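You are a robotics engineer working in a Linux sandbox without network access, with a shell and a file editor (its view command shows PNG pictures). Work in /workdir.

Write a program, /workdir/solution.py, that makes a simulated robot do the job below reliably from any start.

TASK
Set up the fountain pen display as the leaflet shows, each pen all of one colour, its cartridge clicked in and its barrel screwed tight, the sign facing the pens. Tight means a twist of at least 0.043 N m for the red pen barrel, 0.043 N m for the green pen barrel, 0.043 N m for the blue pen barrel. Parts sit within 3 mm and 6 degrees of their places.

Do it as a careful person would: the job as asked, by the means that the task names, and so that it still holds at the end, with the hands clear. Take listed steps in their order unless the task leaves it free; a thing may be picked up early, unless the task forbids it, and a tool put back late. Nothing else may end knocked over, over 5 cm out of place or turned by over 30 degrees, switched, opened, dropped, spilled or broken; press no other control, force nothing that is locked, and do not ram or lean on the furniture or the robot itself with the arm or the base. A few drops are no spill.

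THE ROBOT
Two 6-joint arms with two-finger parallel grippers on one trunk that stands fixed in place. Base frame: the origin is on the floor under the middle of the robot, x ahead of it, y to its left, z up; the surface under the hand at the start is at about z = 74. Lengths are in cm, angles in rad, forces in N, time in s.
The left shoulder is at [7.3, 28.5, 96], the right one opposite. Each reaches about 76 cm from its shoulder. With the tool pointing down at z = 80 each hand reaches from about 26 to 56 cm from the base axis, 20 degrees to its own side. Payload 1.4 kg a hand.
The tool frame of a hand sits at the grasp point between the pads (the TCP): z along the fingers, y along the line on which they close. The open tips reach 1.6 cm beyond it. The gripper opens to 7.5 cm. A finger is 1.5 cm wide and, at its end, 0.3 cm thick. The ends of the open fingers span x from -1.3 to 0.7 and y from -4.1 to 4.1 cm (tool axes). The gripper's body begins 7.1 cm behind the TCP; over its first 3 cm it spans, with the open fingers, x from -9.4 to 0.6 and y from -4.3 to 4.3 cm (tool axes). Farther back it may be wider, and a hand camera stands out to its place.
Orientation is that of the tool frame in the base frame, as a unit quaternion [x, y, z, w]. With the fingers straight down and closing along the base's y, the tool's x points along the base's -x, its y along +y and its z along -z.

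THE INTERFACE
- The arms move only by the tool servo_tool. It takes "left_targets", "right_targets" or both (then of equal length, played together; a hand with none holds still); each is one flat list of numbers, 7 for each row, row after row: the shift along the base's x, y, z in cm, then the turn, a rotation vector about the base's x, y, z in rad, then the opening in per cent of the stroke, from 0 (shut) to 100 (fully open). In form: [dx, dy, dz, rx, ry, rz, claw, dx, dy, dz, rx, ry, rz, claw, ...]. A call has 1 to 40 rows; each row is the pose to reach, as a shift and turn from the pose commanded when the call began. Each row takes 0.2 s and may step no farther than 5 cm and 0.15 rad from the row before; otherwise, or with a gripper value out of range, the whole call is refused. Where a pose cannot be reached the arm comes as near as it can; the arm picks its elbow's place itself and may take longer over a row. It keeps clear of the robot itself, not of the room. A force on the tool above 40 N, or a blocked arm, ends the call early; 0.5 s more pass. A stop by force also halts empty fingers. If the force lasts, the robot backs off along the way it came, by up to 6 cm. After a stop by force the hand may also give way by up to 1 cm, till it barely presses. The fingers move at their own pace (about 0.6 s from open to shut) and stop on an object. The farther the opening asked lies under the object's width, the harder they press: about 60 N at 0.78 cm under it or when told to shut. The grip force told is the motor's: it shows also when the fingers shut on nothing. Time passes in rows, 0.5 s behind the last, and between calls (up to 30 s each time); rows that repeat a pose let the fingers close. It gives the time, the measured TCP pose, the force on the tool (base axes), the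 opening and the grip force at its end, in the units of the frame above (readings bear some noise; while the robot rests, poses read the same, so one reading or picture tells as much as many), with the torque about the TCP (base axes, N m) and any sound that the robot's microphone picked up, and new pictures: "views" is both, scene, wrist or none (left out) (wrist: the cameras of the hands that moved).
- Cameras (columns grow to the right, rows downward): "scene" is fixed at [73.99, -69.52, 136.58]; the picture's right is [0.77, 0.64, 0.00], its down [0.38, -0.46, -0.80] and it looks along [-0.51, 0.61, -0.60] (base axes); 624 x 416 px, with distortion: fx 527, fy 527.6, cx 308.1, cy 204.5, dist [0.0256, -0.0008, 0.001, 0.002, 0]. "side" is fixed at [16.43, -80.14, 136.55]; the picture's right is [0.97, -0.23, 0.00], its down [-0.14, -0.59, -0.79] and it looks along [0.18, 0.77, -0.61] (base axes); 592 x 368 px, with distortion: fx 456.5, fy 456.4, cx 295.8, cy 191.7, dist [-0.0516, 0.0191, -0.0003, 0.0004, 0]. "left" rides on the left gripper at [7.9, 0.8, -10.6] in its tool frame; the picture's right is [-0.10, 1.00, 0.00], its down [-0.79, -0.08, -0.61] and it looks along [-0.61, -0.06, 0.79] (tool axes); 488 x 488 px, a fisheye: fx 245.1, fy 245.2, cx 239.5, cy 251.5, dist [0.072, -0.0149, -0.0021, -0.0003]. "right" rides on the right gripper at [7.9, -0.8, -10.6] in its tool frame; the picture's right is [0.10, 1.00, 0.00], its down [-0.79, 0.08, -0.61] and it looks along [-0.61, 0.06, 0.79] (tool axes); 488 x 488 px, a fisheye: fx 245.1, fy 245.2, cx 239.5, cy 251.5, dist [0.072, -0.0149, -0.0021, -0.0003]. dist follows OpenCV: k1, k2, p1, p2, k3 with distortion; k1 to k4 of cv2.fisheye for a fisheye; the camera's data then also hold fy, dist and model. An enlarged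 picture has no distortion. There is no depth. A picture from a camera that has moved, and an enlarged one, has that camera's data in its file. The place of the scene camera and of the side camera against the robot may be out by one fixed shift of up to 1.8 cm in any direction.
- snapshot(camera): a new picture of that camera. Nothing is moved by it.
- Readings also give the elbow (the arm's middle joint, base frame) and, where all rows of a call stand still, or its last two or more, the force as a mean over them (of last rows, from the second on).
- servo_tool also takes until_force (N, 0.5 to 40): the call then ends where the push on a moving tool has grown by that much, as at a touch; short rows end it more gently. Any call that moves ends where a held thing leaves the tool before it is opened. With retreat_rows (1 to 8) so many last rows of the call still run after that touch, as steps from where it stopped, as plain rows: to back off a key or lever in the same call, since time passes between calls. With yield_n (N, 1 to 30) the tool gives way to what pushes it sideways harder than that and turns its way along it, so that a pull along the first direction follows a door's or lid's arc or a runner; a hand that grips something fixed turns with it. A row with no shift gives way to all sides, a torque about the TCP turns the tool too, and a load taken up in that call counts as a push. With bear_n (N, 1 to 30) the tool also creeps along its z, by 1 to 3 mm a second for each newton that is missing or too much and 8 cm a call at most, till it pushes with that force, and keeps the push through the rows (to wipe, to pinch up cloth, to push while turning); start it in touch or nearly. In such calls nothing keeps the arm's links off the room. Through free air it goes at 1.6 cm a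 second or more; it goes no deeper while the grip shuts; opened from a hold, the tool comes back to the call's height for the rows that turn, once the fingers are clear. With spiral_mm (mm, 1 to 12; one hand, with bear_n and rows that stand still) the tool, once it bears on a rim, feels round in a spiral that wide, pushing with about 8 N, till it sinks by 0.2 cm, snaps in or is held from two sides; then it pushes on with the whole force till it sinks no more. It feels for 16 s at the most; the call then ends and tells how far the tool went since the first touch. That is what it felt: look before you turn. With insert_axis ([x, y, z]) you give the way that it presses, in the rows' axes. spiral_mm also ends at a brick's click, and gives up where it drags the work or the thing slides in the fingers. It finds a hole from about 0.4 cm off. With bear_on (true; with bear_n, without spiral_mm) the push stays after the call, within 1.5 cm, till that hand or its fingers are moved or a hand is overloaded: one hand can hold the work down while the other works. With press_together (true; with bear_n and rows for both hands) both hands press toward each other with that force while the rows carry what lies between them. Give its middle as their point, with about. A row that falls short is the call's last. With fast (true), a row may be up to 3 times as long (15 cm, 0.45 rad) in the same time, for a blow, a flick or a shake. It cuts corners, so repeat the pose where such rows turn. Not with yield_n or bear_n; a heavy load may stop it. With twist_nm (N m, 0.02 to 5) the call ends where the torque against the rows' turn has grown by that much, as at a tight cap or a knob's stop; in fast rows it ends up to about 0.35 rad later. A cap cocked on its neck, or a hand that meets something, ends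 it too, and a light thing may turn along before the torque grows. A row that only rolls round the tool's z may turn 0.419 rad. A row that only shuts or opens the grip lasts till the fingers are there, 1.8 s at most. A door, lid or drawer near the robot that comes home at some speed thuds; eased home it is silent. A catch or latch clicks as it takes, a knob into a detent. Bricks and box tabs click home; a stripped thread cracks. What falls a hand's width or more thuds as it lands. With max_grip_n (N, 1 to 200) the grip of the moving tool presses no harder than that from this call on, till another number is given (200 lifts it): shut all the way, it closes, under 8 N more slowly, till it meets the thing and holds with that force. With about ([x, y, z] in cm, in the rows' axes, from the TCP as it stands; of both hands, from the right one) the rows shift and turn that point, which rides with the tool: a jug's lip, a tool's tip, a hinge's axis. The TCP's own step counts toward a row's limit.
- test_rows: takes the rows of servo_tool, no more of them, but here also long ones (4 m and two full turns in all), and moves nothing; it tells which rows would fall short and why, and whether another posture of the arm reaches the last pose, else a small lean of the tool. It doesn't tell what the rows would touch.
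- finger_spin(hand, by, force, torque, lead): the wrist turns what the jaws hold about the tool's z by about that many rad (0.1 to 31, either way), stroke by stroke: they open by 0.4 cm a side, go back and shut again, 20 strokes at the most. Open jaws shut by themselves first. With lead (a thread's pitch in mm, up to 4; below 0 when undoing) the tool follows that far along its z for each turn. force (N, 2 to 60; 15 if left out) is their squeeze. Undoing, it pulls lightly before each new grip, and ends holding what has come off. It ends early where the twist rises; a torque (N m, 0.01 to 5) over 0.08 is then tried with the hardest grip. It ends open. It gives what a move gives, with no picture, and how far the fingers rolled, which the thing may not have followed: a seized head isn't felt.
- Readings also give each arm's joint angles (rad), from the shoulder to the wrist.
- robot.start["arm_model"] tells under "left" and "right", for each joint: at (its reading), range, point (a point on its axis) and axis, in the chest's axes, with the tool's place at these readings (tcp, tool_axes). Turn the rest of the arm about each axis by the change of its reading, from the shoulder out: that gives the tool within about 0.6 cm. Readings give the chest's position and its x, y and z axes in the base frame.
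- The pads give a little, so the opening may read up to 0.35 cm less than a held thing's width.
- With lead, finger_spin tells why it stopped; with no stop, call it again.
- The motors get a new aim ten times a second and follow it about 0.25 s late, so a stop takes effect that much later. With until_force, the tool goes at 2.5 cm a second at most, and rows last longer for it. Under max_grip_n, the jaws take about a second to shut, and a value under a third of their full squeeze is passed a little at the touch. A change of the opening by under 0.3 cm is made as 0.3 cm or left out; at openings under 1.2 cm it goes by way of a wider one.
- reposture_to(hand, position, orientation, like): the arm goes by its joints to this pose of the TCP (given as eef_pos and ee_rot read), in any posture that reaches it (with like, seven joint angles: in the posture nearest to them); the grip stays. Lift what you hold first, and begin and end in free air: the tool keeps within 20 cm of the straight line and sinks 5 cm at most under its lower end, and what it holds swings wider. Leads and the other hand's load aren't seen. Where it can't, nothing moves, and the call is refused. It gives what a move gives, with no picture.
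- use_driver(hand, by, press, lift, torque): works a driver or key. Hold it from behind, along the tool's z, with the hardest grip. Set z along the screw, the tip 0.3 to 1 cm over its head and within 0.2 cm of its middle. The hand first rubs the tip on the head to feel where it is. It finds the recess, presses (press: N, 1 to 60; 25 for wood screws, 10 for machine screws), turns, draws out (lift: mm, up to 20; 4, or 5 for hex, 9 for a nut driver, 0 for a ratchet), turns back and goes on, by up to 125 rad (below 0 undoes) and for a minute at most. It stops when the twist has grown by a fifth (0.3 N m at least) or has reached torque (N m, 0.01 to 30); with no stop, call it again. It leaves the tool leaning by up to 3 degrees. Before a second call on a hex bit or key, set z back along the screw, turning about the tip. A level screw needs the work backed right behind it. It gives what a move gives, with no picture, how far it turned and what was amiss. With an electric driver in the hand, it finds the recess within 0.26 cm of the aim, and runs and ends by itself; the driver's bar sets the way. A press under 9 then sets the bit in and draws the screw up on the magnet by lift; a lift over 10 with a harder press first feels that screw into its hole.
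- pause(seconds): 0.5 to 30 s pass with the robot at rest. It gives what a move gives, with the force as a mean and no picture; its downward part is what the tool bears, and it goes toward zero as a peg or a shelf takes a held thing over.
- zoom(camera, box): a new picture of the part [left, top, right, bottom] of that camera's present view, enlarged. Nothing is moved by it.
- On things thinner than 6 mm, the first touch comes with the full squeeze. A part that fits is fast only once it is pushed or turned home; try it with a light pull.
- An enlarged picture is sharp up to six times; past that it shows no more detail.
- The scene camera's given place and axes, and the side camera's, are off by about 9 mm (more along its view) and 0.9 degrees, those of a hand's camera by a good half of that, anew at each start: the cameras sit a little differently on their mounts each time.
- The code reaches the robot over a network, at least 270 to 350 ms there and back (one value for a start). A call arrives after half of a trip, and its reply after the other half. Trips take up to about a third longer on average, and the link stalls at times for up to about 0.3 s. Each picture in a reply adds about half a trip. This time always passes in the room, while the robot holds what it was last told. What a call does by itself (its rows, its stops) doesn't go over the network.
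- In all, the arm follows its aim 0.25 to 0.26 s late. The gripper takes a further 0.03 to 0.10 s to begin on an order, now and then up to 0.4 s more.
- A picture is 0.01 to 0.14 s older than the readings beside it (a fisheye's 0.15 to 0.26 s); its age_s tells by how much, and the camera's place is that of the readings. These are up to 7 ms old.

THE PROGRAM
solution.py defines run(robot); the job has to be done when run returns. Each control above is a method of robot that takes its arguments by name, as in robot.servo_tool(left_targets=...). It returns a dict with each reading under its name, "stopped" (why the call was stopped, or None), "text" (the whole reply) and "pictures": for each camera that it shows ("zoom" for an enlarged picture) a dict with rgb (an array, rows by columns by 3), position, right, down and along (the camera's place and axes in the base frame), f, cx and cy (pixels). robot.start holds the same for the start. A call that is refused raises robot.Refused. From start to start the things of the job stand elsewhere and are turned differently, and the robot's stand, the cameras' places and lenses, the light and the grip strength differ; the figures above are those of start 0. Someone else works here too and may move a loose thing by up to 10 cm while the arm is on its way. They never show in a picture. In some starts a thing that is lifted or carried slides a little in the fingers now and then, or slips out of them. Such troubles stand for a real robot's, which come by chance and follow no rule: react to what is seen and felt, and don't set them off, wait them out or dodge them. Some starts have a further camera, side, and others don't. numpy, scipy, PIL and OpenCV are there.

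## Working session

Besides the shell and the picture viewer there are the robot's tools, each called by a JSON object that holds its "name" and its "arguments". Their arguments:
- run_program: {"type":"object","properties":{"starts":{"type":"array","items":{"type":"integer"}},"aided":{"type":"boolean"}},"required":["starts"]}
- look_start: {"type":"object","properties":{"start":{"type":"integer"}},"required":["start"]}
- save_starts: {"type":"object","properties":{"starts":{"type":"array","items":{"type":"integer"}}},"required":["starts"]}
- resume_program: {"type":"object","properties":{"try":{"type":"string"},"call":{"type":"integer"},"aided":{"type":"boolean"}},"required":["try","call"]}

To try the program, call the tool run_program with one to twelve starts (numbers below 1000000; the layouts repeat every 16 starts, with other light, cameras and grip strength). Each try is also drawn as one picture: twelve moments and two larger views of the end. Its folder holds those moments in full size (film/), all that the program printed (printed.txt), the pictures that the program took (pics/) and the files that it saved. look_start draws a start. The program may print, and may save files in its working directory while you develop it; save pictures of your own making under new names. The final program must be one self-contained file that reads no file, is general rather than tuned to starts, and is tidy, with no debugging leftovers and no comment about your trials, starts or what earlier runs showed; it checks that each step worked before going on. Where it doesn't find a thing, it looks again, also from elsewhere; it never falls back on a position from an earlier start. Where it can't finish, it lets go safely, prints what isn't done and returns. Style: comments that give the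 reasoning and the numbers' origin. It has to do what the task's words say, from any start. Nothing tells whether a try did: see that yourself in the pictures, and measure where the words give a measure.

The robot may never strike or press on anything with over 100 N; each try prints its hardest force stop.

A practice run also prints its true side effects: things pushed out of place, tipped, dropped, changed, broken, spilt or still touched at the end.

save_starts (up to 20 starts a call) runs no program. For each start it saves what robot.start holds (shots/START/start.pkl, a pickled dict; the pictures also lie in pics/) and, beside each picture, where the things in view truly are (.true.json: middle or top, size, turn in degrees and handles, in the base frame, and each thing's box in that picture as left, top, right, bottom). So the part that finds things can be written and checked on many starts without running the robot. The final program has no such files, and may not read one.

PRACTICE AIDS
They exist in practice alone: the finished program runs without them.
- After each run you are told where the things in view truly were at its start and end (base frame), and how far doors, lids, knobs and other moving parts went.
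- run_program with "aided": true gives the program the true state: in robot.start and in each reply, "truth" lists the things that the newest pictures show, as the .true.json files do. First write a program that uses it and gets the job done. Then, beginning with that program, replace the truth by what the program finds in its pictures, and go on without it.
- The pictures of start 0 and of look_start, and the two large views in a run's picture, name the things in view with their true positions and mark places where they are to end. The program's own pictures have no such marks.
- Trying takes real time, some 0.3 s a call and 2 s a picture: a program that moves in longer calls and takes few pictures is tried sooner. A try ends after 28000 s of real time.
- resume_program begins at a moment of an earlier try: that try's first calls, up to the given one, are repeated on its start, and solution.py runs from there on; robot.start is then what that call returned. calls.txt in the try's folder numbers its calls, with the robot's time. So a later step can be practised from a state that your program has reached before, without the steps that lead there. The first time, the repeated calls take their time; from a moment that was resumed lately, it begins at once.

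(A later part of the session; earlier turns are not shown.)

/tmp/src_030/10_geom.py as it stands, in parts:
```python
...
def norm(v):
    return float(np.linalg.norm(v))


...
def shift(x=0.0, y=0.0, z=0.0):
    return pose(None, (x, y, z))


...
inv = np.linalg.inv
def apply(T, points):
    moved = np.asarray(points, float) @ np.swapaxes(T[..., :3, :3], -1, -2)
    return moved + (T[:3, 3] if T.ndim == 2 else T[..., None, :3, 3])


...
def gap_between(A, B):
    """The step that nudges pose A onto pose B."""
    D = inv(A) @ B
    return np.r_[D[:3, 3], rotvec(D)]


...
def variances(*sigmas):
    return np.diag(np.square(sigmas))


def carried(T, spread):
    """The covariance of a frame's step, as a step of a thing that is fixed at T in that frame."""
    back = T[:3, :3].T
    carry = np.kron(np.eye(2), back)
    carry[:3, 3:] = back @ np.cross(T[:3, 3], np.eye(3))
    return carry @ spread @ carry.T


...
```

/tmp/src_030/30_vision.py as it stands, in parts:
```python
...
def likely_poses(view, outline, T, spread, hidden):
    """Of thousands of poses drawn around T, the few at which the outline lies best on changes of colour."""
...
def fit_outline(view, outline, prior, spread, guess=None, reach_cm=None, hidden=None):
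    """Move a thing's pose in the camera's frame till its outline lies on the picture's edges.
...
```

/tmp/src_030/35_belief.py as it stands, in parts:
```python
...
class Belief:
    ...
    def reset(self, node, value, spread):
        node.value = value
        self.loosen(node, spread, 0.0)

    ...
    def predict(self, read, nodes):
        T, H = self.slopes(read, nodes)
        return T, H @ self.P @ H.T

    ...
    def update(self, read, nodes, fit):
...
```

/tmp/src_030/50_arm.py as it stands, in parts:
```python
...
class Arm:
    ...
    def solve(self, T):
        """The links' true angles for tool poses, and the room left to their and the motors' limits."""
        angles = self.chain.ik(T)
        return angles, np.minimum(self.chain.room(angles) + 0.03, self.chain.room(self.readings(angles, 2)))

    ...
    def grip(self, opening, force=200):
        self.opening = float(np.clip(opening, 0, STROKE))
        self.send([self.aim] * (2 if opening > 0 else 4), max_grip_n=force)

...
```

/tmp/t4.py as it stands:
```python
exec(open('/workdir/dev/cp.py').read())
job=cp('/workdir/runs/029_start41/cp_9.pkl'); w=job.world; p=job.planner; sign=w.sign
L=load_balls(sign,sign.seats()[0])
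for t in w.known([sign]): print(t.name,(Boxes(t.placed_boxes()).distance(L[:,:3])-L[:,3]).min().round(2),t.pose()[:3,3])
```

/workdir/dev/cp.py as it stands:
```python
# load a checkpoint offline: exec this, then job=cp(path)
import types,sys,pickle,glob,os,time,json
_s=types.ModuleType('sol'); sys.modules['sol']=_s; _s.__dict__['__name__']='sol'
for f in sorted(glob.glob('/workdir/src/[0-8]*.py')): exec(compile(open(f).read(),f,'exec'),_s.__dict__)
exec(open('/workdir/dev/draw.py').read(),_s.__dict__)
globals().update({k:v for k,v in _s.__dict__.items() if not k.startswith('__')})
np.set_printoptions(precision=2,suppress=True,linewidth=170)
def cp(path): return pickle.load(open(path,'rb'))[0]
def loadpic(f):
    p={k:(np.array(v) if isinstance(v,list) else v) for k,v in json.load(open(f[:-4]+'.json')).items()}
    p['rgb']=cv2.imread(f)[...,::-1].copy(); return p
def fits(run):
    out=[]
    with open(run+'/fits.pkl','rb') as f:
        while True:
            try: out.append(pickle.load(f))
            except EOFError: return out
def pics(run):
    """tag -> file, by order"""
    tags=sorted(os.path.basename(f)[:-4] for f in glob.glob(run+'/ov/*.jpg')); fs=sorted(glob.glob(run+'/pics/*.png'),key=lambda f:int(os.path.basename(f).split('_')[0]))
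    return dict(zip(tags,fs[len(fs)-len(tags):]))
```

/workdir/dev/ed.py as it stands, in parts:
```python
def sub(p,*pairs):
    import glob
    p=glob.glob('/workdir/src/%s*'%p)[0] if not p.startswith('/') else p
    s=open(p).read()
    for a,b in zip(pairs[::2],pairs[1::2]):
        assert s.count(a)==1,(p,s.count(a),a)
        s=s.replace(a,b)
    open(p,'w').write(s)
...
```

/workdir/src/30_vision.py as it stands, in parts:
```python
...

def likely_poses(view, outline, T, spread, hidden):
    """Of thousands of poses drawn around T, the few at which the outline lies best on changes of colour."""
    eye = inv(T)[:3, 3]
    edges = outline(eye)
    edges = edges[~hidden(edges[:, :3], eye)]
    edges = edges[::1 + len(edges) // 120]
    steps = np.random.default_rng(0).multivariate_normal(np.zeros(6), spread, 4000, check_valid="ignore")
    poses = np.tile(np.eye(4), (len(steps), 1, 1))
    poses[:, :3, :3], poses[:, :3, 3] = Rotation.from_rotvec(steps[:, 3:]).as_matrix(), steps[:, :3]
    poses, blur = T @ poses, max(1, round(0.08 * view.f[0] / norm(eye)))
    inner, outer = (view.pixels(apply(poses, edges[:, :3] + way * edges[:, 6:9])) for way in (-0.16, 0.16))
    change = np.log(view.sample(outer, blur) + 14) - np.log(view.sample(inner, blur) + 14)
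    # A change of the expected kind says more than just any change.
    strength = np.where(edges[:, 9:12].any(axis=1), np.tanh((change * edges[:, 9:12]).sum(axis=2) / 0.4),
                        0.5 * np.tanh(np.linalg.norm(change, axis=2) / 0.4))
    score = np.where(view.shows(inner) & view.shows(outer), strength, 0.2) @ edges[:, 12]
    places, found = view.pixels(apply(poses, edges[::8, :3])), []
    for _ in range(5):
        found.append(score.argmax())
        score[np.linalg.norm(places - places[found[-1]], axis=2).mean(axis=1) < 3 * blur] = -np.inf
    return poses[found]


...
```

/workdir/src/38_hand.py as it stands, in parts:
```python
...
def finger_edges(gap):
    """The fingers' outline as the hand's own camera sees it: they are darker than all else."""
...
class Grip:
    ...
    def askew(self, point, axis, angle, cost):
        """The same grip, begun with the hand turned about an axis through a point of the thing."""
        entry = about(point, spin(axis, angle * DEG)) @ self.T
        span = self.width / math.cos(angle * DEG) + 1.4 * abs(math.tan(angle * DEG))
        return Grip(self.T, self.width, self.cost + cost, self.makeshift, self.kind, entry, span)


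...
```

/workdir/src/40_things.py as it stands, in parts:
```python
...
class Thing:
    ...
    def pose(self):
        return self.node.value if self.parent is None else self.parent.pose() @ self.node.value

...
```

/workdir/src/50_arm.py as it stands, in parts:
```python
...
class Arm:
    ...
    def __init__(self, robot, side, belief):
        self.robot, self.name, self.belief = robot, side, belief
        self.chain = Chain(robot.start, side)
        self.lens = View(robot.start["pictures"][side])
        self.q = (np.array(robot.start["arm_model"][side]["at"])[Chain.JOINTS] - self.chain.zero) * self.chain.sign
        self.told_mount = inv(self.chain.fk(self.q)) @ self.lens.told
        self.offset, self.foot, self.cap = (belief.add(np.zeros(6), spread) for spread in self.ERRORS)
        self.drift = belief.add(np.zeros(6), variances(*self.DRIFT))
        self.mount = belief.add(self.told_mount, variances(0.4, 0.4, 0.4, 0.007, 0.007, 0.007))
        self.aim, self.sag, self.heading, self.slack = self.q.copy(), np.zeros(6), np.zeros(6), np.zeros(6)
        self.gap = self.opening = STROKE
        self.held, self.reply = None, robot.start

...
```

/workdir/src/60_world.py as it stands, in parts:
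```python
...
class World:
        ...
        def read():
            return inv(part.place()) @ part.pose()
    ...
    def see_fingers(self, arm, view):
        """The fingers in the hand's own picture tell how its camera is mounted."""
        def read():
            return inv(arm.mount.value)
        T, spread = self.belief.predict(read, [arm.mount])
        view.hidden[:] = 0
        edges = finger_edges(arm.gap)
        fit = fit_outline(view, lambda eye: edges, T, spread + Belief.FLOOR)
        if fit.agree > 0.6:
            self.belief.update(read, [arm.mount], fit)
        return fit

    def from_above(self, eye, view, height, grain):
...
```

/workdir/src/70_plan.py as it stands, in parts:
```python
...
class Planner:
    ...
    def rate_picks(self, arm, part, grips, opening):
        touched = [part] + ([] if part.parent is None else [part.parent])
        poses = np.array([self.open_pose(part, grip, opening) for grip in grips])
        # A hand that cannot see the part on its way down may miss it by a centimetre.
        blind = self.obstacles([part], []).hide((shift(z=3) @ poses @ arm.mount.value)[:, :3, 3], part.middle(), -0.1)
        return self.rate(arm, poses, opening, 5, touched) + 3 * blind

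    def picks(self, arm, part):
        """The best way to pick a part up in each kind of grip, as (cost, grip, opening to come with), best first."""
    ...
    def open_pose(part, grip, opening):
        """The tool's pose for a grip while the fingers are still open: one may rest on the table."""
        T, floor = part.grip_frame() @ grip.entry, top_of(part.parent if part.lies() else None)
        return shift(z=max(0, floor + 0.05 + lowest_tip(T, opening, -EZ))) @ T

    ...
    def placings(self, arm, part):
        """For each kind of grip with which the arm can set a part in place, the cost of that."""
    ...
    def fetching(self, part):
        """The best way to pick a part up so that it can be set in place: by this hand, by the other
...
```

View /workdir/dev/a.png

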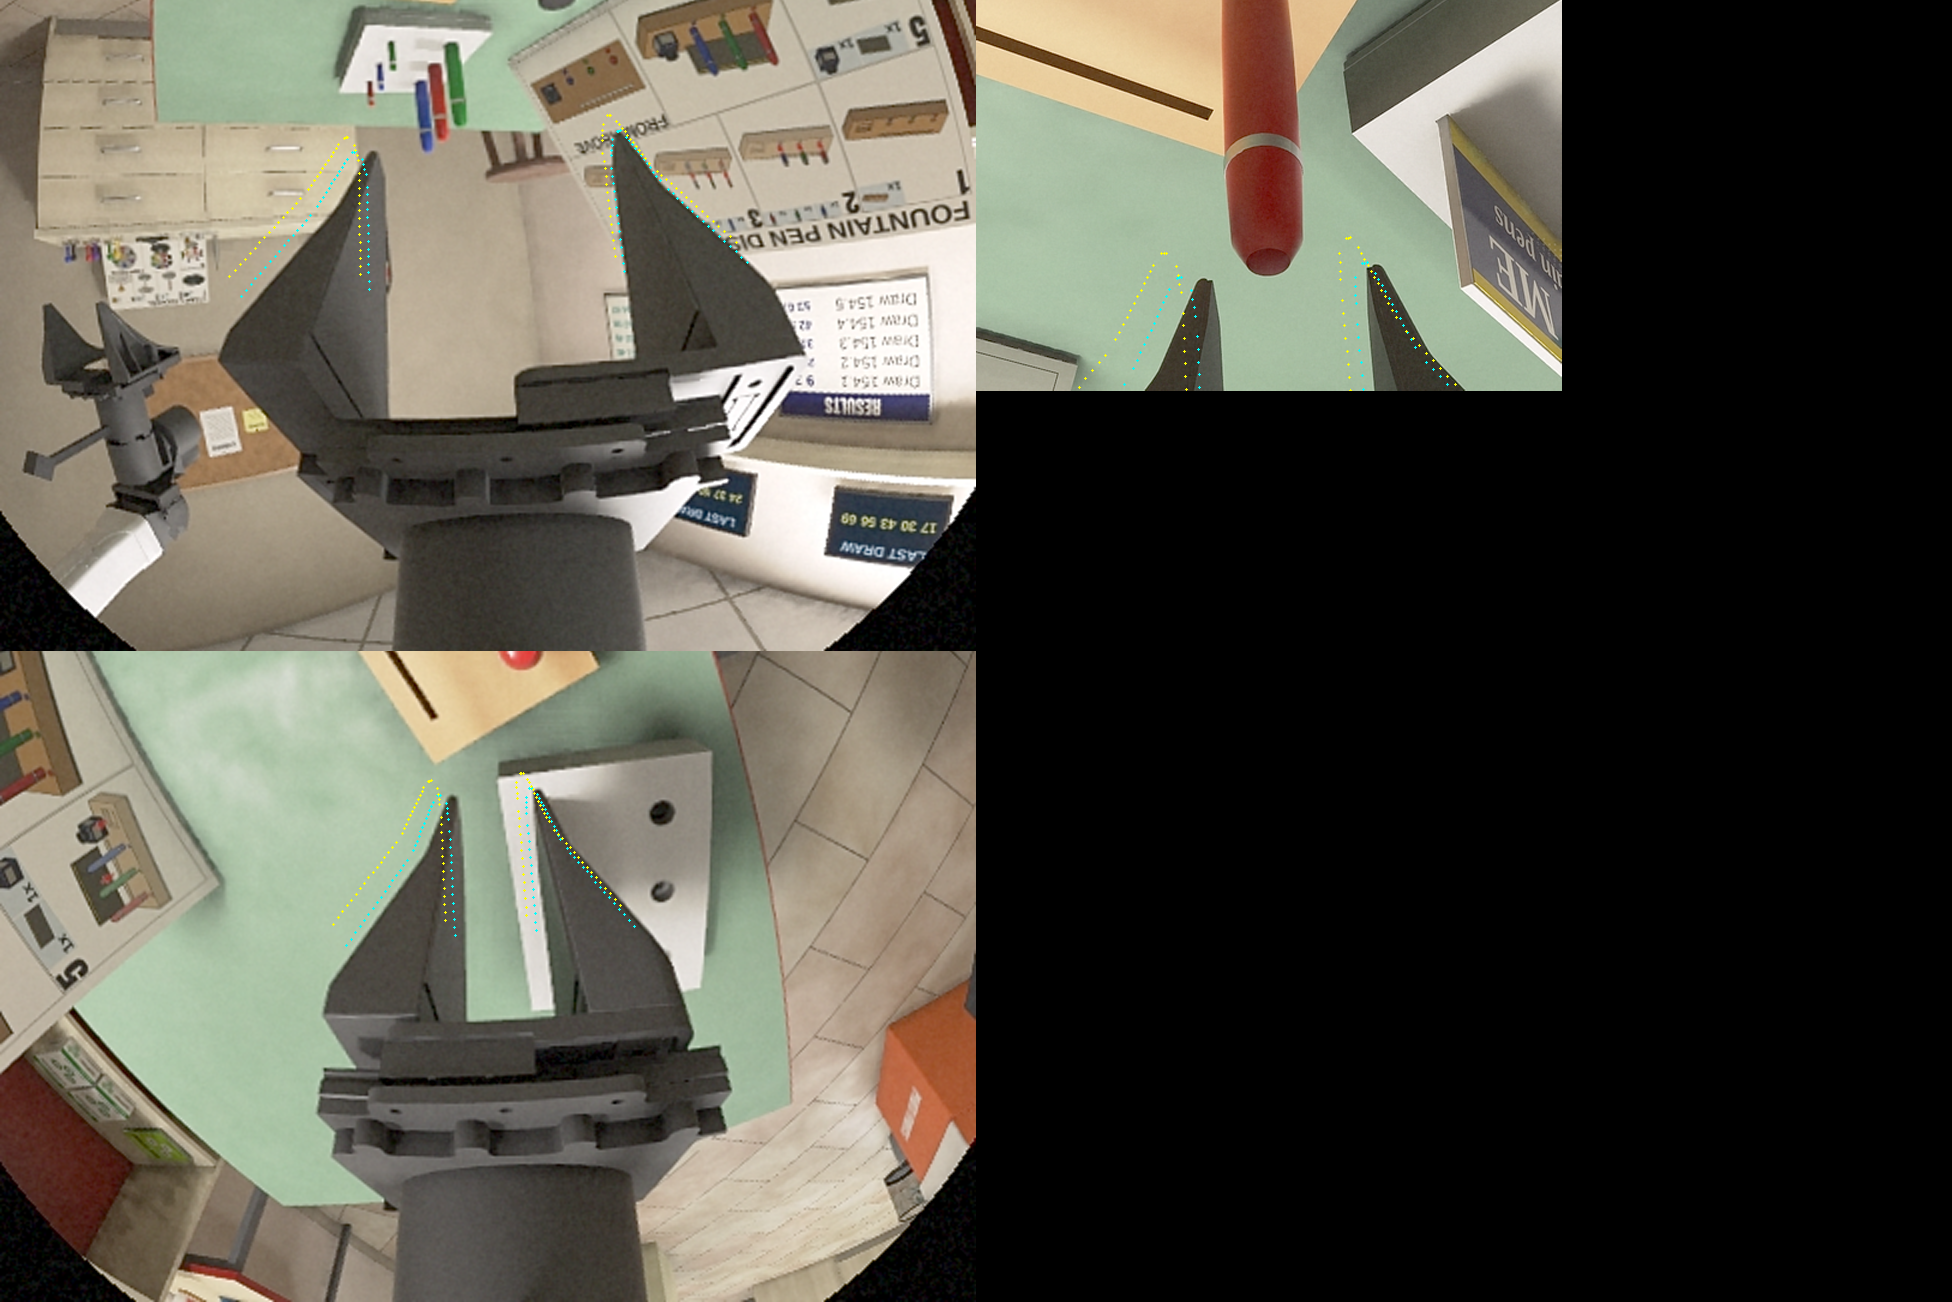

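```bash
cd /workdir && cat > dev/t7.py <<'E'
exec(open('/workdir/dev/cp.py').read())
import re as _re
def wide(v,gap,mount):
    E=finger_edges(gap); T=inv(mount)
    sp=carried(mount,variances(.4,.4,.4,.007,.007,.007))+Belief.FLOOR
    f0=fit_outline(v,lambda e:E,T,sp)
    t=time.process_time()
    fs=[fit_outline(v,lambda e:E,T,sp,g,0.3) for g in likely_poses(v,lambda e:E,T,sp,lambda p,e:np.zeros(len(p),bool))]
    f=max(fs+[f0],key=lambda f:f.score)
    return f0,f,time.process_time()-t
for run in sorted(glob.glob('runs/03[01]_*')+glob.glob('runs/029_*')):
    if not os.path.exists(run+'/cp_0.pkl'): continue
    try: job=cp(run+'/cp_0.pkl')
    except Exception as e: print(run,e); continue
    for a in job.world.arms:
        v=a.lens; v.hidden[:]=0
        f0,f,t=wide(v,7.49,a.told_mount)
        g=lambda T: gap_between(a.told_mount,T)[:3]
        print(run[5:],a.name,'first %.2f'%f0.agree,g(inv(f0.T)),'wide %.2f'%f.agree,g(inv(f.T)),'belief',g(a.mount.value),'%.2f'%t, '***' if norm(g(inv(f.T))-g(a.mount.value))>0.25 else '')
E
python dev/t7.py; grep -n "TROUBLE\|CHECKPOINT\|!!\|OFF BAD" runs/031_start119/log.txt | cut -c1-150 | tail -22
```

```text
029_start33 left first 0.58 [-0.58  0.08  0.32] wide 1.00 [-0.81  0.15 -0.51] belief [-0.78  0.19 -0.55] 0.18 
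029_start33 right first 0.97 [-0.13 -0.02  0.68] wide 0.97 [-0.13 -0.02  0.68] belief [-0.15 -0.01  0.7 ] 0.16 
029_start34 left first 0.96 [-0.17 -0.05 -0.28] wide 0.97 [-0.17 -0.05 -0.28] belief [-0.17 -0.06 -0.32] 0.17 
029_start34 right first 0.97 [-0.38  0.36 -0.35] wide 0.97 [-0.38  0.36 -0.35] belief [-0.45  0.4  -0.39] 0.16 
029_start35 left first 0.96 [ 0.2  -0.03  0.09] wide 0.96 [ 0.2  -0.03  0.09] belief [ 0.16 -0.02  0.03] 0.17 
029_start35 right first 0.99 [-0.15  0.39  1.24] wide 0.99 [-0.15  0.39  1.24] belief [-0.12  0.35  1.22] 0.16 
029_start38 left first 0.93 [0.6  0.5  0.97] wide 0.93 [0.6  0.5  0.97] belief [0.61 0.52 0.96] 0.16 
029_start38 right first 1.00 [0.25 0.22 0.56] wide 1.00 [0.25 0.22 0.56] belief [0.22 0.18 0.53] 0.17 
029_start39 left first 0.92 [-0.56  0.05  0.59] wide 0.92 [-0.57  0.05  0.59] belief [-0.67  0.03  0.64] 0.17 
029_start39 right first 1.00 [-0.23  0.18  0.59] wide 1.00 [-0.23  0.19  0.59] belief [-0.25  0.17  0.56] 0.16 
029_start41 left first 0.97 [-0.39  0.41 -0.95] wide 0.97 [-0.39  0.41 -0.95] belief [-0.45  0.4  -1.01] 0.16 
029_start41 right first 0.98 [ 0.25 -0.21  1.56] wide 0.99 [ 0.25 -0.21  1.57] belief [ 0.21 -0.25  1.62] 0.17 
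029_start44 left first 1.00 [ 0.39 -0.09  1.44] wide 1.00 [ 0.39 -0.09  1.44] belief [ 0.35 -0.12  1.47] 0.16 
029_start44 right first 1.00 [-0.26 -0.15  0.18] wide 1.00 [-0.26 -0.15  0.18] belief [-0.27 -0.16  0.14] 0.16 
029_start47 left first 1.00 [-0.03  0.22  0.45] wide 1.00 [-0.03  0.22  0.45] belief [-0.03  0.21  0.45] 0.16 
029_start47 right first 0.99 [ 0.12 -0.05 -0.41] wide 0.99 [ 0.12 -0.05 -0.41] belief [ 0.1  -0.03 -0.44] 0.16 
030_start100 left first 0.95 [-0.21  0.28 -0.18] wide 0.95 [-0.21  0.28 -0.18] belief [-0.24  0.33 -0.2 ] 0.16 
030_start100 right first 0.96 [-0.65  0.24  0.25] wide 0.96 [-0.65  0.24  0.25] belief [-0.63  0.24  0.21] 0.17 
030_start101 left first 0.94 [-0.39  0.11  0.04] wide 0.94 [-0.39  0.11  0.04] belief [-0.29  0.1   0.05] 0.17 
030_start101 right first 1.00 [-0.31 -0.49  0.64] wide 1.00 [-0.31 -0.49  0.64] belief [-0.31 -0.5   0.61] 0.17 
030_start102 left first 1.00 [ 0.31 -0.25 -0.04] wide 1.00 [ 0.31 -0.25 -0.04] belief [ 0.3  -0.23 -0.07] 0.16 
030_start102 right first 1.00 [-0.28 -0.   -0.23] wide 1.00 [-0.28 -0.   -0.23] belief [-0.31  0.01 -0.27] 0.17 
030_start103 left first 0.99 [ 0.17 -0.07  0.37] wide 0.99 [ 0.17 -0.07  0.37] belief [ 0.07 -0.09  0.32] 0.17 
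030_start103 right first 1.00 [-0.28 -0.52  0.82] wide 1.00 [-0.28 -0.52  0.82] belief [-0.29 -0.53  0.81] 0.16 
030_start104 left first 0.95 [-0.25 -0.11  0.59] wide 0.95 [-0.25 -0.11  0.59] belief [-0.29 -0.14  0.6 ] 0.16 
030_start104 right first 0.98 [0.02 0.03 0.82] wide 0.99 [0.02 0.03 0.82] belief [ 0.03 -0.05  0.83] 0.16 
030_start105 left first 0.96 [ 0.29  0.13 -0.74] wide 0.96 [ 0.29  0.13 -0.74] belief [ 0.16  0.19 -0.8 ] 0.17 
030_start105 right first 0.97 [0.18 0.69 0.62] wide 0.97 [0.18 0.69 0.62] belief [0.17 0.65 0.65] 0.17 
030_start106 left first 0.95 [-0.12  0.03 -0.05] wide 0.95 [-0.12  0.04 -0.05] belief [-0.19  0.01 -0.07] 0.17 
030_start106 right first 1.00 [ 0.08 -0.21  0.52] wide 1.00 [ 0.08 -0.21  0.52] belief [-0.   -0.19  0.53] 0.17 
030_start107 left first 0.29 [-0.08  0.19  0.25] wide 1.00 [-0.83 -0.32  0.07] belief [-0.8  -0.36  0.07] 0.15 
030_start107 right first 0.99 [-0.07 -0.36  0.12] wide 0.99 [-0.07 -0.36  0.12] belief [-0.09 -0.37  0.1 ] 0.16 
030_start109 left first 0.98 [-0.11  0.15  0.41] wide 0.98 [-0.11  0.15  0.41] belief [-0.22  0.12  0.39] 0.16 
030_start109 right first 1.00 [-0.27  0.78 -0.11] wide 1.00 [-0.27  0.78 -0.11] belief [-0.18  0.73 -0.18] 0.17 
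030_start111 left first 0.99 [-0.05 -0.42 -0.1 ] wide 0.99 [-0.05 -0.42 -0.1 ] belief [-0.07 -0.38 -0.13] 0.16 
030_start111 right first 0.98 [ 0.53 -0.1   0.9 ] wide 0.98 [ 0.53 -0.11  0.9 ] belief [ 0.46 -0.12  0.9 ] 0.16 
030_start96 left first 0.99 [ 0.37 -0.08 -0.08] wide 0.99 [ 0.37 -0.08 -0.08] belief [ 0.43 -0.06 -0.05] 0.16 
030_start96 right first 1.00 [-0.63  0.14  0.47] wide 1.00 [-0.63  0.14  0.47] belief [-0.66  0.11  0.44] 0.16 
030_start98 left first 0.95 [-0.6   0.16  0.35] wide 0.95 [-0.6   0.16  0.35] belief [-0.65  0.15  0.32] 0.16 
030_start98 right first 0.88 [-0.52 -0.34  0.63] wide 0.89 [-0.52 -0.34  0.62] belief [-0.46 -0.26  0.67] 0.17 
031_start112 left first 1.00 [ 0.17 -0.84 -0.66] wide 1.00 [ 0.17 -0.84 -0.66] belief [ 0.17 -0.76 -0.64] 0.16 
031_start112 right first 1.00 [ 0.36 -0.15  0.26] wide 1.00 [ 0.36 -0.15  0.26] belief [ 0.3  -0.17  0.25] 0.16 
031_start113 left first 0.99 [-0.    0.03 -0.15] wide 0.99 [-0.    0.03 -0.15] belief [-0.05  0.02 -0.18] 0.15 
031_start113 right first 0.99 [ 0.08 -0.19  0.42] wide 0.99 [ 0.08 -0.19  0.42] belief [ 0.11 -0.19  0.4 ] 0.15 
031_start114 left first 0.92 [ 0.   -0.3   0.44] wide 0.92 [ 0.   -0.3   0.44] belief [ 0.02 -0.33  0.42] 0.16 
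031_start114 right first 0.98 [-0.17 -0.03  0.79] wide 0.98 [-0.17 -0.03  0.79] belief [-0.21 -0.03  0.78] 0.16 
031_start115 left first 0.96 [ 0.21 -0.    0.22] wide 0.96 [ 0.21 -0.    0.22] belief [ 0.18 -0.04  0.22] 0.16 
031_start115 right first 0.99 [0.06 0.2  1.08] wide 0.99 [0.06 0.19 1.08] belief [0.07 0.18 1.08] 0.16 
031_start116 left first 0.56 [-0.33 -0.24 -0.11] wide 0.88 [ 0.07 -0.23 -1.75] belief [-0.01 -0.17 -1.81] 0.16 
031_start116 right first 0.95 [ 0.03 -0.58  0.45] wide 0.95 [ 0.03 -0.58  0.45] belief [ 0.12 -0.64  0.42] 0.16 
031_start118 left first 1.00 [ 0.19 -0.44 -0.28] wide 1.00 [ 0.19 -0.44 -0.28] belief [ 0.21 -0.45 -0.3 ] 0.16 
031_start118 right first 0.96 [ 0.53 -0.67  0.52] wide 0.96 [ 0.53 -0.67  0.52] belief [ 0.62 -0.69  0.57] 0.16 
031_start119 left first 0.28 [0.61 0.22 0.14] wide 0.97 [ 1.09 -0.25  0.25] belief [ 1.   -0.26  0.24] 0.16 
031_start119 right first 1.00 [-0.44 -0.14  0.62] wide 1.00 [-0.44 -0.13  0.62] belief [-0.31 -0.16  0.62] 0.15 
031_start120 left first 1.00 [0.1  0.76 0.48] wide 1.00 [0.1  0.77 0.48] belief [0.04 0.74 0.46] 0.16 
031_start120 right first 0.98 [-0.15 -0.13  0.76] wide 0.98 [-0.15 -0.13  0.76] belief [-0.2  -0.14  0.77] 0.16 
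031_start124 left first 0.59 [-0.27 -0.43  0.23] wide 0.94 [-0.59 -0.37 -0.98] belief [-0.32 -0.43  0.21] 0.16 ***
031_start124 right first 0.93 [ 0.51 -0.41  0.33] wide 0.93 [ 0.51 -0.41  0.33] belief [ 0.4  -0.39  0.36] 0.16 
031_start125 left first 0.89 [-0.25 -0.38  0.19] wide 0.89 [-0.25 -0.38  0.19] belief [-0.32 -0.41  0.19] 0.16 
031_start125 right first 0.96 [ 0.38 -0.08  0.26] wide 0.96 [ 0.38 -0.08  0.26] belief [ 0.38 -0.1   0.27] 0.17 
031_start126 left first 0.97 [-0.37 -0.57 -0.05] wide 0.97 [-0.37 -0.57 -0.05] belief [-0.4  -0.53 -0.07] 0.17 
031_start126 right first 1.00 [-0.36  0.19  0.03] wide 1.00 [-0.36  0.19  0.03] belief [-0.27  0.18  0.01] 0.17 
031_start127 left first 0.39 [0.53 0.03 0.44] wide 0.55 [-0.74  0.68 -0.04] belief [-0.12  0.22  2.32] 0.16 ***
031_start127 right first 0.98 [0.21 0.03 0.33] wide 0.98 [0.21 0.03 0.33] belief [0.18 0.   0.33] 0.16 
1123: 445  753  CHECKPOINT 6 445
1380: 570 1078     !! servo_tool stopped in row 17 (left hand): the torque grew by the amount asked; the commanded pose is now the measured one 
1386: 574 1089     !! servo_tool stopped in row 7 (left hand): the torque grew by the amount asked; the commanded pose is now the measured one 
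1409: 580 1096  CHECKPOINT 7 580
1499: 607 1149   TROUBLE the green barrel rests on the cartridge
1747: 721 1445     !! servo_tool stopped in row 13 (left hand): the torque grew by the amount asked; the commanded pose is now the measured one 
1753: 725 1456     !! servo_tool stopped in row 9 (left hand): the torque grew by the amount asked; the commanded pose is now the measured one 
1776: 731 1462  CHECKPOINT 8 731
1867: 758 1514   TROUBLE the blue barrel rests on the cartridge
2032: 839 1735     !! servo_tool stopped in row 16 (left hand): the torque grew by the amount asked; the commanded pose is now the measured one 
2038: 843 1745     !! servo_tool stopped in row 4 (left hand): the torque grew by the amount asked; the commanded pose is now the measured one 
2060: 849 1752  CHECKPOINT 9 849
2064: 849 1752   TROUBLE no hand can get at the sign
2084: 858 1764   TROUBLE no hand can get at the sign
2088: 861 1770  CHECKPOINT 9 861
2092: 861 1770   TROUBLE no hand can get at the sign
2112: 870 1779   TROUBLE no hand can get at the sign
2116: 873 1785  CHECKPOINT 9 873
2130: 878 1796   TROUBLE the bottle is not where it was
2163: 896 1833      !! servo_tool stopped in row 13 (right hand): the held thing left the tool; the commanded pose is now the measured one stopped in 
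2165: 896 1833   TROUBLE the right arm did not get there: stopped in row 13 (right hand): the held thing left the tool; the commanded pose is now the 
2281: 950 1915  CHECKPOINT 10 950
```

```bash
cd /workdir && cat dev/ed.py; cat > /tmp/e1.py <<'E'
exec(open('/workdir/dev/ed.py').read())
sub('60','''        edges = finger_edges(arm.gap)
        fit = fit_outline(view, lambda eye: edges, T, spread + Belief.FLOOR)
        if fit.agree > 0.6:
            self.belief.update(read, [arm.mount], fit)
        return fit
''','''        edges, spread = finger_edges(arm.gap), spread + Belief.FLOOR
        fit, unsure = fit_outline(view, lambda eye: edges, T, spread), np.trace(spread[:3, :3]) > 0.5
        # At first the camera may be two centimetres out, and a fit to one finger alone must not be believed.
        if unsure and fit.agree < 0.85:
            fit = max((fit_outline(view, lambda eye: edges, T, spread, guess, 0.5)
                       for guess in likely_poses(view, lambda eye: edges, T, spread)), key=lambda f: f.score)
        if fit.agree > 0.8 and fit.seen > 60 if unsure else fit.agree > 0.6:
            self.belief.update(read, [arm.mount], fit)
''')
sub('30','''def likely_poses(view, outline, T, spread, hidden):''','''def likely_poses(view, outline, T, spread, hidden=None):''',
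'''    edges = edges[~hidden(edges[:, :3], eye)]
''','''    if hidden:
        edges = edges[~hidden(edges[:, :3], eye)]
''')
sub('50','variances(0.4, 0.4, 0.4, 0.007, 0.007, 0.007))','variances(0.45, 0.45, 0.9, 0.007, 0.007, 0.007))')
E
python /tmp/e1.py; grep -n "see_fingers" src/*.py; cat > dev/t7.py <<'E'
exec(open('/workdir/dev/cp.py').read())
for run in sorted(glob.glob('runs/03[01]_*')+glob.glob('runs/029_*')):
    if not os.path.exists(run+'/cp_0.pkl'): continue
    job=cp(run+'/cp_0.pkl'); w=job.world
    for a in w.arms:
        old=a.mount.value; g=lambda T: gap_between(a.told_mount,T)[:3]
        w.belief.reset(a.mount,a.told_mount,variances(0.45, 0.45, 0.9, 0.007, 0.007, 0.007)); a.gap=7.49
        w.see_fingers(a,a.lens); d=norm(g(a.mount.value)-g(old)); tr=np.trace(w.belief.predict(lambda: inv(a.mount.value),[a.mount])[1][:3,:3])
        if d>0.15 or tr>0.3: print(run[5:],a.name,g(a.mount.value),'belief',g(old),'tr %.3f'%tr)
print(tr)
E
python dev/t7.py
```

```text
def sub(p,*pairs):
    import glob
    p=glob.glob('/workdir/src/%s*'%p)[0] if not p.startswith('/') else p
    s=open(p).read()
    for a,b in zip(pairs[::2],pairs[1::2]):
        assert s.count(a)==1,(p,s.count(a),a)
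        s=s.replace(a,b)
    open(p,'w').write(s)
def between(p,a,b,new):
    import glob
    p=glob.glob('/workdir/src/%s*'%p)[0] if not p.startswith('/') else p; s=open(p).read()
    assert s.count(a)==1,(p,s.count(a),a)
    i=s.index(a); j=s.index(b,i+1) if b else len(s)
    open(p,'w').write(s[:i]+new+s[j:])
src/60_world.py:198:    def see_fingers(self, arm, view):
src/75_look.py:53:            world.see_fingers(eye, view)
src/75_look.py:196:            world.see_fingers(arm, view)
src/75_look.py:213:            world.see_fingers(arm, arm.lens)
031_start124 left [-0.55 -0.31 -1.01] belief [-0.32 -0.43  0.21] tr 0.005
0.004906262325012076
```

```bash
cd /workdir && cat dev/t4.py; cat > dev/t8.py <<'E'
exec(open('/workdir/dev/cp.py').read())
job=cp(sys.argv[1]); w=job.world; pl=job.planner; s=w.sign
print(s.pose(), w.nib_holder.pose(), w.leaflet.pose(), w.leaflet.known)
for a in w.arms:
    t=time.time(); p=pl.picks(a,s); print(a.name,'picks',[(round(c,2),g.T[:3,3].round(1),round(g.span,2)) for c,g,o in p],time.time()-t)
    print(' placings',len(pl.placings(a,s)))
print(pl.fetching(s))
E
python dev/t8.py runs/031_start119/cp_9.pkl; python dev/t8.py runs/031_start119/cp_0.pkl
```

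```text
exec(open('/workdir/dev/cp.py').read())
def nm(g):
    k=g.kind; T=k[0].T; tilt=math.degrees(math.atan2(-T[2,0],-T[2,2])); p=apply(T,(0,0,1.6)); return 'x%.1f,%.1f/t%.0f/k%d'%(p[0],p[2],tilt,k[1])
for f in sorted(glob.glob('/workdir/runs/0[23][09]*/cp_8.pkl'),key=lambda f:int(f.split('start')[1].split('/')[0])%16):
    job=cp(f); w=job.world; pl=job.planner; s=w.sign; n=int(f.split('start')[1].split('/')[0])
    for a in w.arms: a.q=a.readings(job.parking(a)); a.held=None
    if s.parent is not w.nib_holder: print(n,'sign not in holder'); continue
    t=time.time(); plan=pl.fetching(s); t=time.time()-t
    A,_,g,o=plan; line='== %d L%d plan %s %s c%.1f %.1fs:'%(n,n%16,A.name,nm(g),g.cost,t)
    for force in (0,1):
      A,_,g,o=plan
      for step in range(5):
        s.parent=A; s.node.value=inv(g.T); A.held=s; A.gap=0.32; B=w.other(A); B.held=None
        if not(force and step==0) and s.held_by_end() and pl.best_seat(A,s) is not None: line+=' OK'; break
        for wanted in ([] if force and step==0 else [pl.placings(B,s)])+[{g.kind:g.cost for g in s.passing_grips}]:
            m=pl.meetings(s.node.value,0.32,s,wanted); h=list(itertools.islice(pl.handovers(A,s,s.node.value,0.32,m),200))
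            if h: break
        if not h: line+=' STUCK'; break
        g=h[0][1]; A.held=None; A=B; line+=' ->%s %s (m%d h%d)'%(A.name[0],nm(g),len(m),len(h))
      line+='\n      forced:' if not force else ''
    print(line,flush=True)
[[ 0.11  0.99  0.06 67.2 ]
 [-0.99  0.11  0.01 22.84]
 [-0.   -0.06  1.   76.8 ]
 [ 0.    0.    0.    1.  ]] [[ 0.11  0.99  0.   63.68]
 [-0.99  0.11 -0.   22.46]
 [-0.   -0.    1.   77.8 ]
 [ 0.    0.    0.    1.  ]] [[ -0.01   1.    -0.    73.3 ]
 [ -1.    -0.01  -0.   -14.58]
 [ -0.     0.     1.    74.  ]
 [  0.     0.     0.     1.  ]] True
left picks [] 0.07938170433044434
 placings 8
right picks [] 0.07826995849609375
 placings 12
None
[[ 0.11  0.99  0.05 67.89]
 [-0.99  0.11  0.01 22.93]
 [-0.   -0.05  1.   76.8 ]
 [ 0.    0.    0.    1.  ]] [[ 0.11  0.99 -0.   64.41]
 [-0.99  0.11 -0.   22.55]
 [-0.    0.    1.   77.8 ]
 [ 0.    0.    0.    1.  ]] [[ -0.01   1.    -0.    74.06]
 [ -1.    -0.01  -0.   -14.46]
 [ -0.     0.     1.    74.  ]
 [  0.     0.     0.     1.  ]] True
left picks [] 0.07826757431030273
 placings 11
right picks [] 0.07236385345458984
 placings 18
None
```

View /workdir/runs/031_start119/film.png

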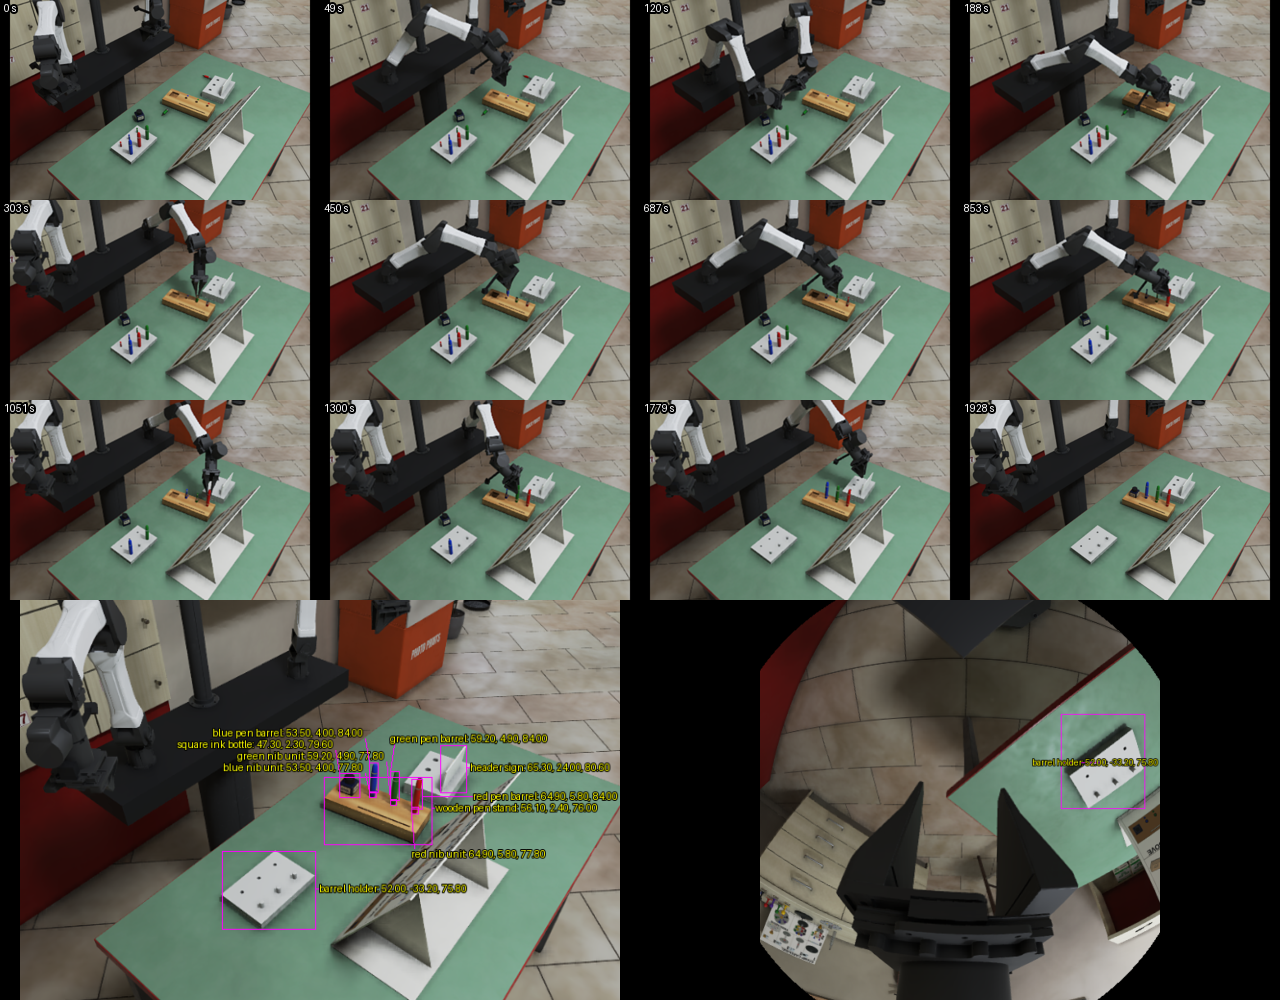

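```bash
cd /workdir && cat src/20_kin.py; cat > dev/t9.py <<'E'
exec(open('/workdir/dev/cp.py').read())
job=cp(sys.argv[1]); w=job.world; pl=job.planner; s=w.sign; a=w.arms[0]
print(a.chain.base[:3,3], a.foot.value, a.chain.low,a.chain.high)
for ang in (0,10,17,24,28,32,36,42):
    gs=[grip.askew(apply(grip.T, (0, 0, 0.9)), 0, sg*ang, 0) for grip in s.grips for sg in (-1,1)]
    poses=np.array([pl.open_pose(s,g,g.span+0.9) for g in gs])
    st=[a.solve(shift(z=h)@poses) for h in (0,2.5,5)]
    room=np.min([r for _,r in st],axis=0); k=room.argmax()
    c=pl.rate_picks(a,s,gs,gs[0].span+0.9)
    print(ang,'span %.2f'%gs[0].span,'room',[round(r[k],3) for _,r in st],st[0][0][k],'n',(room>0.02).sum(),'cost',c.min(), 'room0 best',st[0][1].max())
E
python dev/t9.py runs/031_start119/cp_9.pkl
```

```text
# ----------------------------------------------------------------------------------------------
# Kinematics. Joint angles are (yaw, shoulder, elbow, pitch, side, roll), the same way round for
# both arms. Every function takes one set of angles or poses, or a stack of them.
# ----------------------------------------------------------------------------------------------


class Chain:
    """One arm's links, measured off the robot's own arm model."""

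    JOINTS = [0, 1, 3, 4, 5, 6]  # the model's third joint is a dummy
    AXES = [2, 1, 1, 1, 0, 2]

    def __init__(self, start, side):
        model = start["arm_model"][side]
        at, ends, point, axis = (np.array(model[k], float)[self.JOINTS] for k in ("at", "range", "point", "axis"))
        self.sign = np.array([axis[0, 2], 1, 1, 1, axis[0, 2], axis[0, 2]])
        self.zero = np.array([0, 0, 0, 0, math.pi / 2, 0])
        self.low, self.high = np.sort((ends.T - self.zero) * self.sign, axis=0)
        q = (at - self.zero) * self.sign
        ahead = np.array([math.cos(q[0]), math.sin(q[0]), 0])
        wrist = point[4] + axis[4] * np.dot(point[5] - point[4], axis[4])
        fore = point[3] - point[2]
        self.base = pose(Rotation.from_matrix(np.array(start["chest axes"]).T).as_matrix(),
                         start["chest position"]) @ shift(*point[0, :2], point[1, 2])
        self.bend = math.atan2(fore @ ahead, fore[2]) - q[1] - q[2]
        self.out, self.upper, self.fore = (point[1] - point[0]) @ ahead, norm(point[2] - point[1]), norm(fore)
        self.neck = norm(wrist - point[3])
        self.tool = np.array(model["tool_axes"]) @ (np.array(model["tcp"]) - wrist)
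        self.links = [np.eye(4), shift(x=self.out), shift(z=self.upper),
                      shift(self.fore * math.sin(self.bend), 0, self.fore * math.cos(self.bend)),
                      shift(z=self.neck), np.eye(4)]

    def frames(self, q):
        """The pose of each joint, and last that of the tool."""
        q, T, out = np.asarray(q, float), self.base, []
        for k, (link, axis) in enumerate(zip(self.links, self.AXES)):
            T = T @ link @ spin(axis, q[..., k])
            out.append(T)
        return out + [T @ shift(*self.tool)]

    def fk(self, q):
        return self.frames(q)[-1]

    def ik(self, T):
        """The angles (elbow up) for tool poses. Out of reach, the elbow is given as straight."""
        T = inv(self.base) @ T
        wrist = T[..., :3, 3] - T[..., :3, :3] @ self.tool
        yaw = np.arctan2(wrist[..., 1], wrist[..., 0])
        M = spin(2, -yaw) @ T
        side = -np.arcsin(np.clip(M[..., 1, 2], -1, 1))
        pitch = np.arctan2(M[..., 0, 2], M[..., 2, 2]) % (2 * math.pi)
        roll = np.arctan2(M[..., 1, 0], M[..., 1, 1])
        r = np.hypot(wrist[..., 0], wrist[..., 1]) - self.out - self.neck * np.sin(pitch)
        z = wrist[..., 2] - self.neck * np.cos(pitch)
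        cosine = (r * r + z * z - self.upper ** 2 - self.fore ** 2) / (2 * self.upper * self.fore)
        fold = np.arccos(np.clip(cosine, -1, 1))
        shoulder = np.arctan2(r, z) - np.arctan2(self.fore * np.sin(fold), self.upper + self.fore * np.cos(fold))
        elbow = fold - self.bend
        return np.stack([yaw, shoulder, elbow, pitch - shoulder - elbow, side, roll], -1)

    def room(self, q):
        """The least distance from a limit, in rad. A straight elbow is one too: near it the arm
        has no control along its length."""
        return np.minimum(np.minimum(q - self.low, self.high - q).min(axis=-1), 0.5 * (q[..., 2] + self.bend) - 0.12)

    def carry(self, q, step):
        """The change of the angles that moves the hand as a small step of the arm's foot would."""
        yaw, shoulder, elbow, wrist, side, _ = np.moveaxis(q, -1, 0)
        (up_r, up_z), (fore_r, fore_z), (neck_r, neck_z), (across, ahead) = (
            (np.sin(a), np.cos(a)) for a in (shoulder, shoulder + elbow + self.bend, shoulder + elbow + wrist, yaw))
        r = self.out + self.upper * up_r + self.fore * fore_r + self.neck * neck_r
        z = self.upper * up_z + self.fore * fore_z + self.neck * neck_z
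        (out, aside), (tip, nod) = ((x * ahead + y * across, y * ahead - x * across) for x, y in (step[:2], step[3:5]))
        slew = (aside - tip * z) / np.maximum(r, 5)
        roll = (tip * neck_r - slew * neck_z) / np.maximum(np.cos(side), 0.2)
        pitch = nod + roll * np.sin(side)
        dr, dz = out + nod * z - self.neck * neck_z * pitch, step[2] - nod * r + self.neck * neck_r * pitch
        lever = np.maximum(np.sin(elbow + self.bend), 0.05)
        upper, fore = (dr * fore_r + dz * fore_z) / (self.upper * lever), -(dr * up_r + dz * up_z) / (self.fore * lever)
        return np.stack([slew + step[5], upper, fore - upper, pitch - fore, tip * neck_z + slew * neck_r, roll], -1)

    def jacobian(self, q, point):
        """Motion of a point that rides on the tool (cm), and the tool's turn, for each joint."""
        frames = self.frames(q)
        axes = np.array([T[:3, axis] for T, axis in zip(frames, self.AXES)])
        return np.vstack([np.cross(axes, point - np.array([T[:3, 3] for T in frames[:6]])).T, axes.T])
[ 6.   30.01 96.01] [ 0.83  0.06  0.18  0.01 -0.02 -0.01] [-3.02 -1.54  0.03 -1.54 -1.54 -2.06] [2.58 2.06 3.05 1.54 1.54 2.06]
0 span 0.40 room [np.float64(-0.09), np.float64(-0.09), np.float64(-0.09)] [-0.06  1.41  0.24  1.51  0.27 -1.74] n 0 cost inf room0 best -0.09
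10 span 0.65 room [np.float64(-0.09), np.float64(-0.09), np.float64(-0.09)] [-0.17  1.4   0.24  1.46 -0.28  1.28] n 0 cost inf room0 best -0.09
17 span 0.85 room [np.float64(-0.09), np.float64(-0.09), np.float64(-0.09)] [-0.18  1.4   0.24  1.35 -0.32  1.27] n 0 cost inf room0 best -0.09
24 span 1.06 room [np.float64(-0.09), np.float64(-0.09), np.float64(-0.09)] [-0.19  1.41  0.24  1.23 -0.36  1.27] n 0 cost inf room0 best 0.10625706104104657
28 span 1.20 room [np.float64(0.234), np.float64(0.199), np.float64(0.15)] [0.05 1.06 0.89 0.73 0.5  1.51] n 38 cost 0.25334694905066224 room0 best 0.23357107397663254
32 span 1.35 room [np.float64(0.323), np.float64(0.297), np.float64(0.262)] [0.05 0.98 1.07 0.56 0.49 1.51] n 54 cost 0.0 room0 best 0.32263005124770705
36 span 1.51 room [np.float64(0.394), np.float64(0.374), np.float64(0.346)] [0.04 0.93 1.21 0.41 0.49 1.51] n 63 cost 0.0 room0 best 0.39446483305798796
42 span 1.80 room [np.float64(0.479), np.float64(0.464), np.float64(0.444)] [0.04 0.87 1.39 0.19 0.48 1.51] n 71 cost 0.0 room0 best 0.47977206658554683
```

```bash
cd /workdir && grep -H "> pick .* sign" runs/0[23][0-9]_*/log.txt | sed 's/runs.//;s/.log.txt//;s/  */ /g' | tail -45
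```

```text
026_start0: 803 1835 > pick left sign grip(tilt 30 w 0.40 span 0.40 c 0.2) 1.90
026_start8:1216 2913 > pick left sign grip(tilt 38 w 0.40 span 0.40 c 0.7) 1.90
026_start9: 897 2124 > pick left sign grip(tilt 20 w 0.40 span 0.65 c 1.5) 2.15
029_start33: 730 1563 > pick left sign grip(tilt 59 w 0.40 span 0.40 c 1.6) 1.90
029_start34: 976 2062 > pick left sign grip(tilt 38 w 0.40 span 0.40 c 0.4) 1.90
029_start35: 751 1645 > pick left sign grip(tilt 30 w 0.40 span 0.40 c 0.2) 1.90
029_start38: 790 1725 > pick left sign grip(tilt 68 w 0.40 span 0.65 c 4.5) 2.15
029_start39:1084 2027 > pick left sign grip(tilt 45 w 0.40 span 1.06 c 4.9) 2.56
029_start41: 716 1518 > pick left sign grip(tilt 20 w 0.40 span 0.65 c 1.5) 2.15
029_start44: 788 1713 > pick left sign grip(tilt 30 w 0.40 span 0.40 c 0.2) 1.90
029_start47: 749 1546 > pick left sign grip(tilt 20 w 0.40 span 0.65 c 2.4) 2.15
030_start100: 786 1504 > pick left sign grip(tilt 30 w 0.40 span 0.40 c 0.2) 1.90
030_start101: 653 1398 > pick left sign grip(tilt 38 w 0.40 span 0.40 c 0.7) 1.90
030_start102: 718 1463 > pick left sign grip(tilt 68 w 0.40 span 0.65 c 4.5) 2.15
030_start103: 958 1876 > pick left sign grip(tilt 38 w 0.40 span 1.06 c 4.6) 2.56
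030_start104: 684 1405 > pick left sign grip(tilt 38 w 0.40 span 0.40 c 0.7) 1.90
030_start105: 632 1347 > pick left sign grip(tilt 20 w 0.40 span 0.65 c 1.5) 2.15
030_start106: 695 1476 > pick left sign grip(tilt 10 w 0.40 span 0.40 c 0.0) 1.90
030_start106: 739 1547 > pick right sign grip(tilt 30 w 0.40 span 0.40 c 1.0) 1.90
030_start107: 687 1428 > pick left sign grip(tilt 38 w 0.40 span 0.65 c 2.8) 2.15
030_start109: 772 1592 > pick left sign grip(tilt -0 w 0.40 span 0.40 c 1.0) 1.90
030_start111: 792 1569 > pick left sign grip(tilt 20 w 0.40 span 0.65 c 2.4) 2.15
030_start96: 700 1438 > pick left sign grip(tilt 30 w 0.40 span 0.40 c 0.2) 1.90
030_start98: 813 1589 > pick left sign grip(tilt 30 w 0.40 span 0.40 c 0.2) 1.90
031_start112: 645 1383 > pick left sign grip(tilt 20 w 0.40 span 0.40 c 0.0) 1.90
031_start113: 791 1591 > pick left sign grip(tilt 59 w 0.40 span 0.40 c 1.6) 1.90
031_start113: 802 1612 > pick left sign grip(tilt 38 w 0.40 span 0.65 c 2.2) 2.15
031_start114: 258 493 > pick left sign grip(tilt 38 w 0.40 span 0.40 c 0.7) 1.90
031_start115: 731 1536 > pick left sign grip(tilt 30 w 0.40 span 0.40 c 0.2) 1.90
031_start116: 683 1439 > pick left sign grip(tilt 30 w 0.40 span 0.40 c 0.2) 1.90
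031_start116: 752 1553 > pick left sign grip(tilt 59 w 0.40 span 0.40 c 2.4) 1.90
031_start116: 771 1594 > pick left sign grip(tilt 38 w 0.40 span 0.85 c 3.7) 2.35
031_start118: 831 1684 > pick left sign grip(tilt 78 w 0.40 span 1.06 c 6.9) 2.56
031_start120: 786 1570 > pick left sign grip(tilt 38 w 0.40 span 0.40 c 0.7) 1.90
031_start124: 940 1932 > pick left sign grip(tilt 38 w 0.40 span 0.40 c 0.4) 1.90
031_start125: 775 1547 > pick left sign grip(tilt -15 w 0.40 span 0.65 c 3.1) 2.15
031_start126: 707 1448 > pick left sign grip(tilt 30 w 0.40 span 0.65 c 1.7) 2.15
031_start127: 719 1456 > pick left sign grip(tilt 38 w 0.40 span 0.40 c 0.7) 1.90
```

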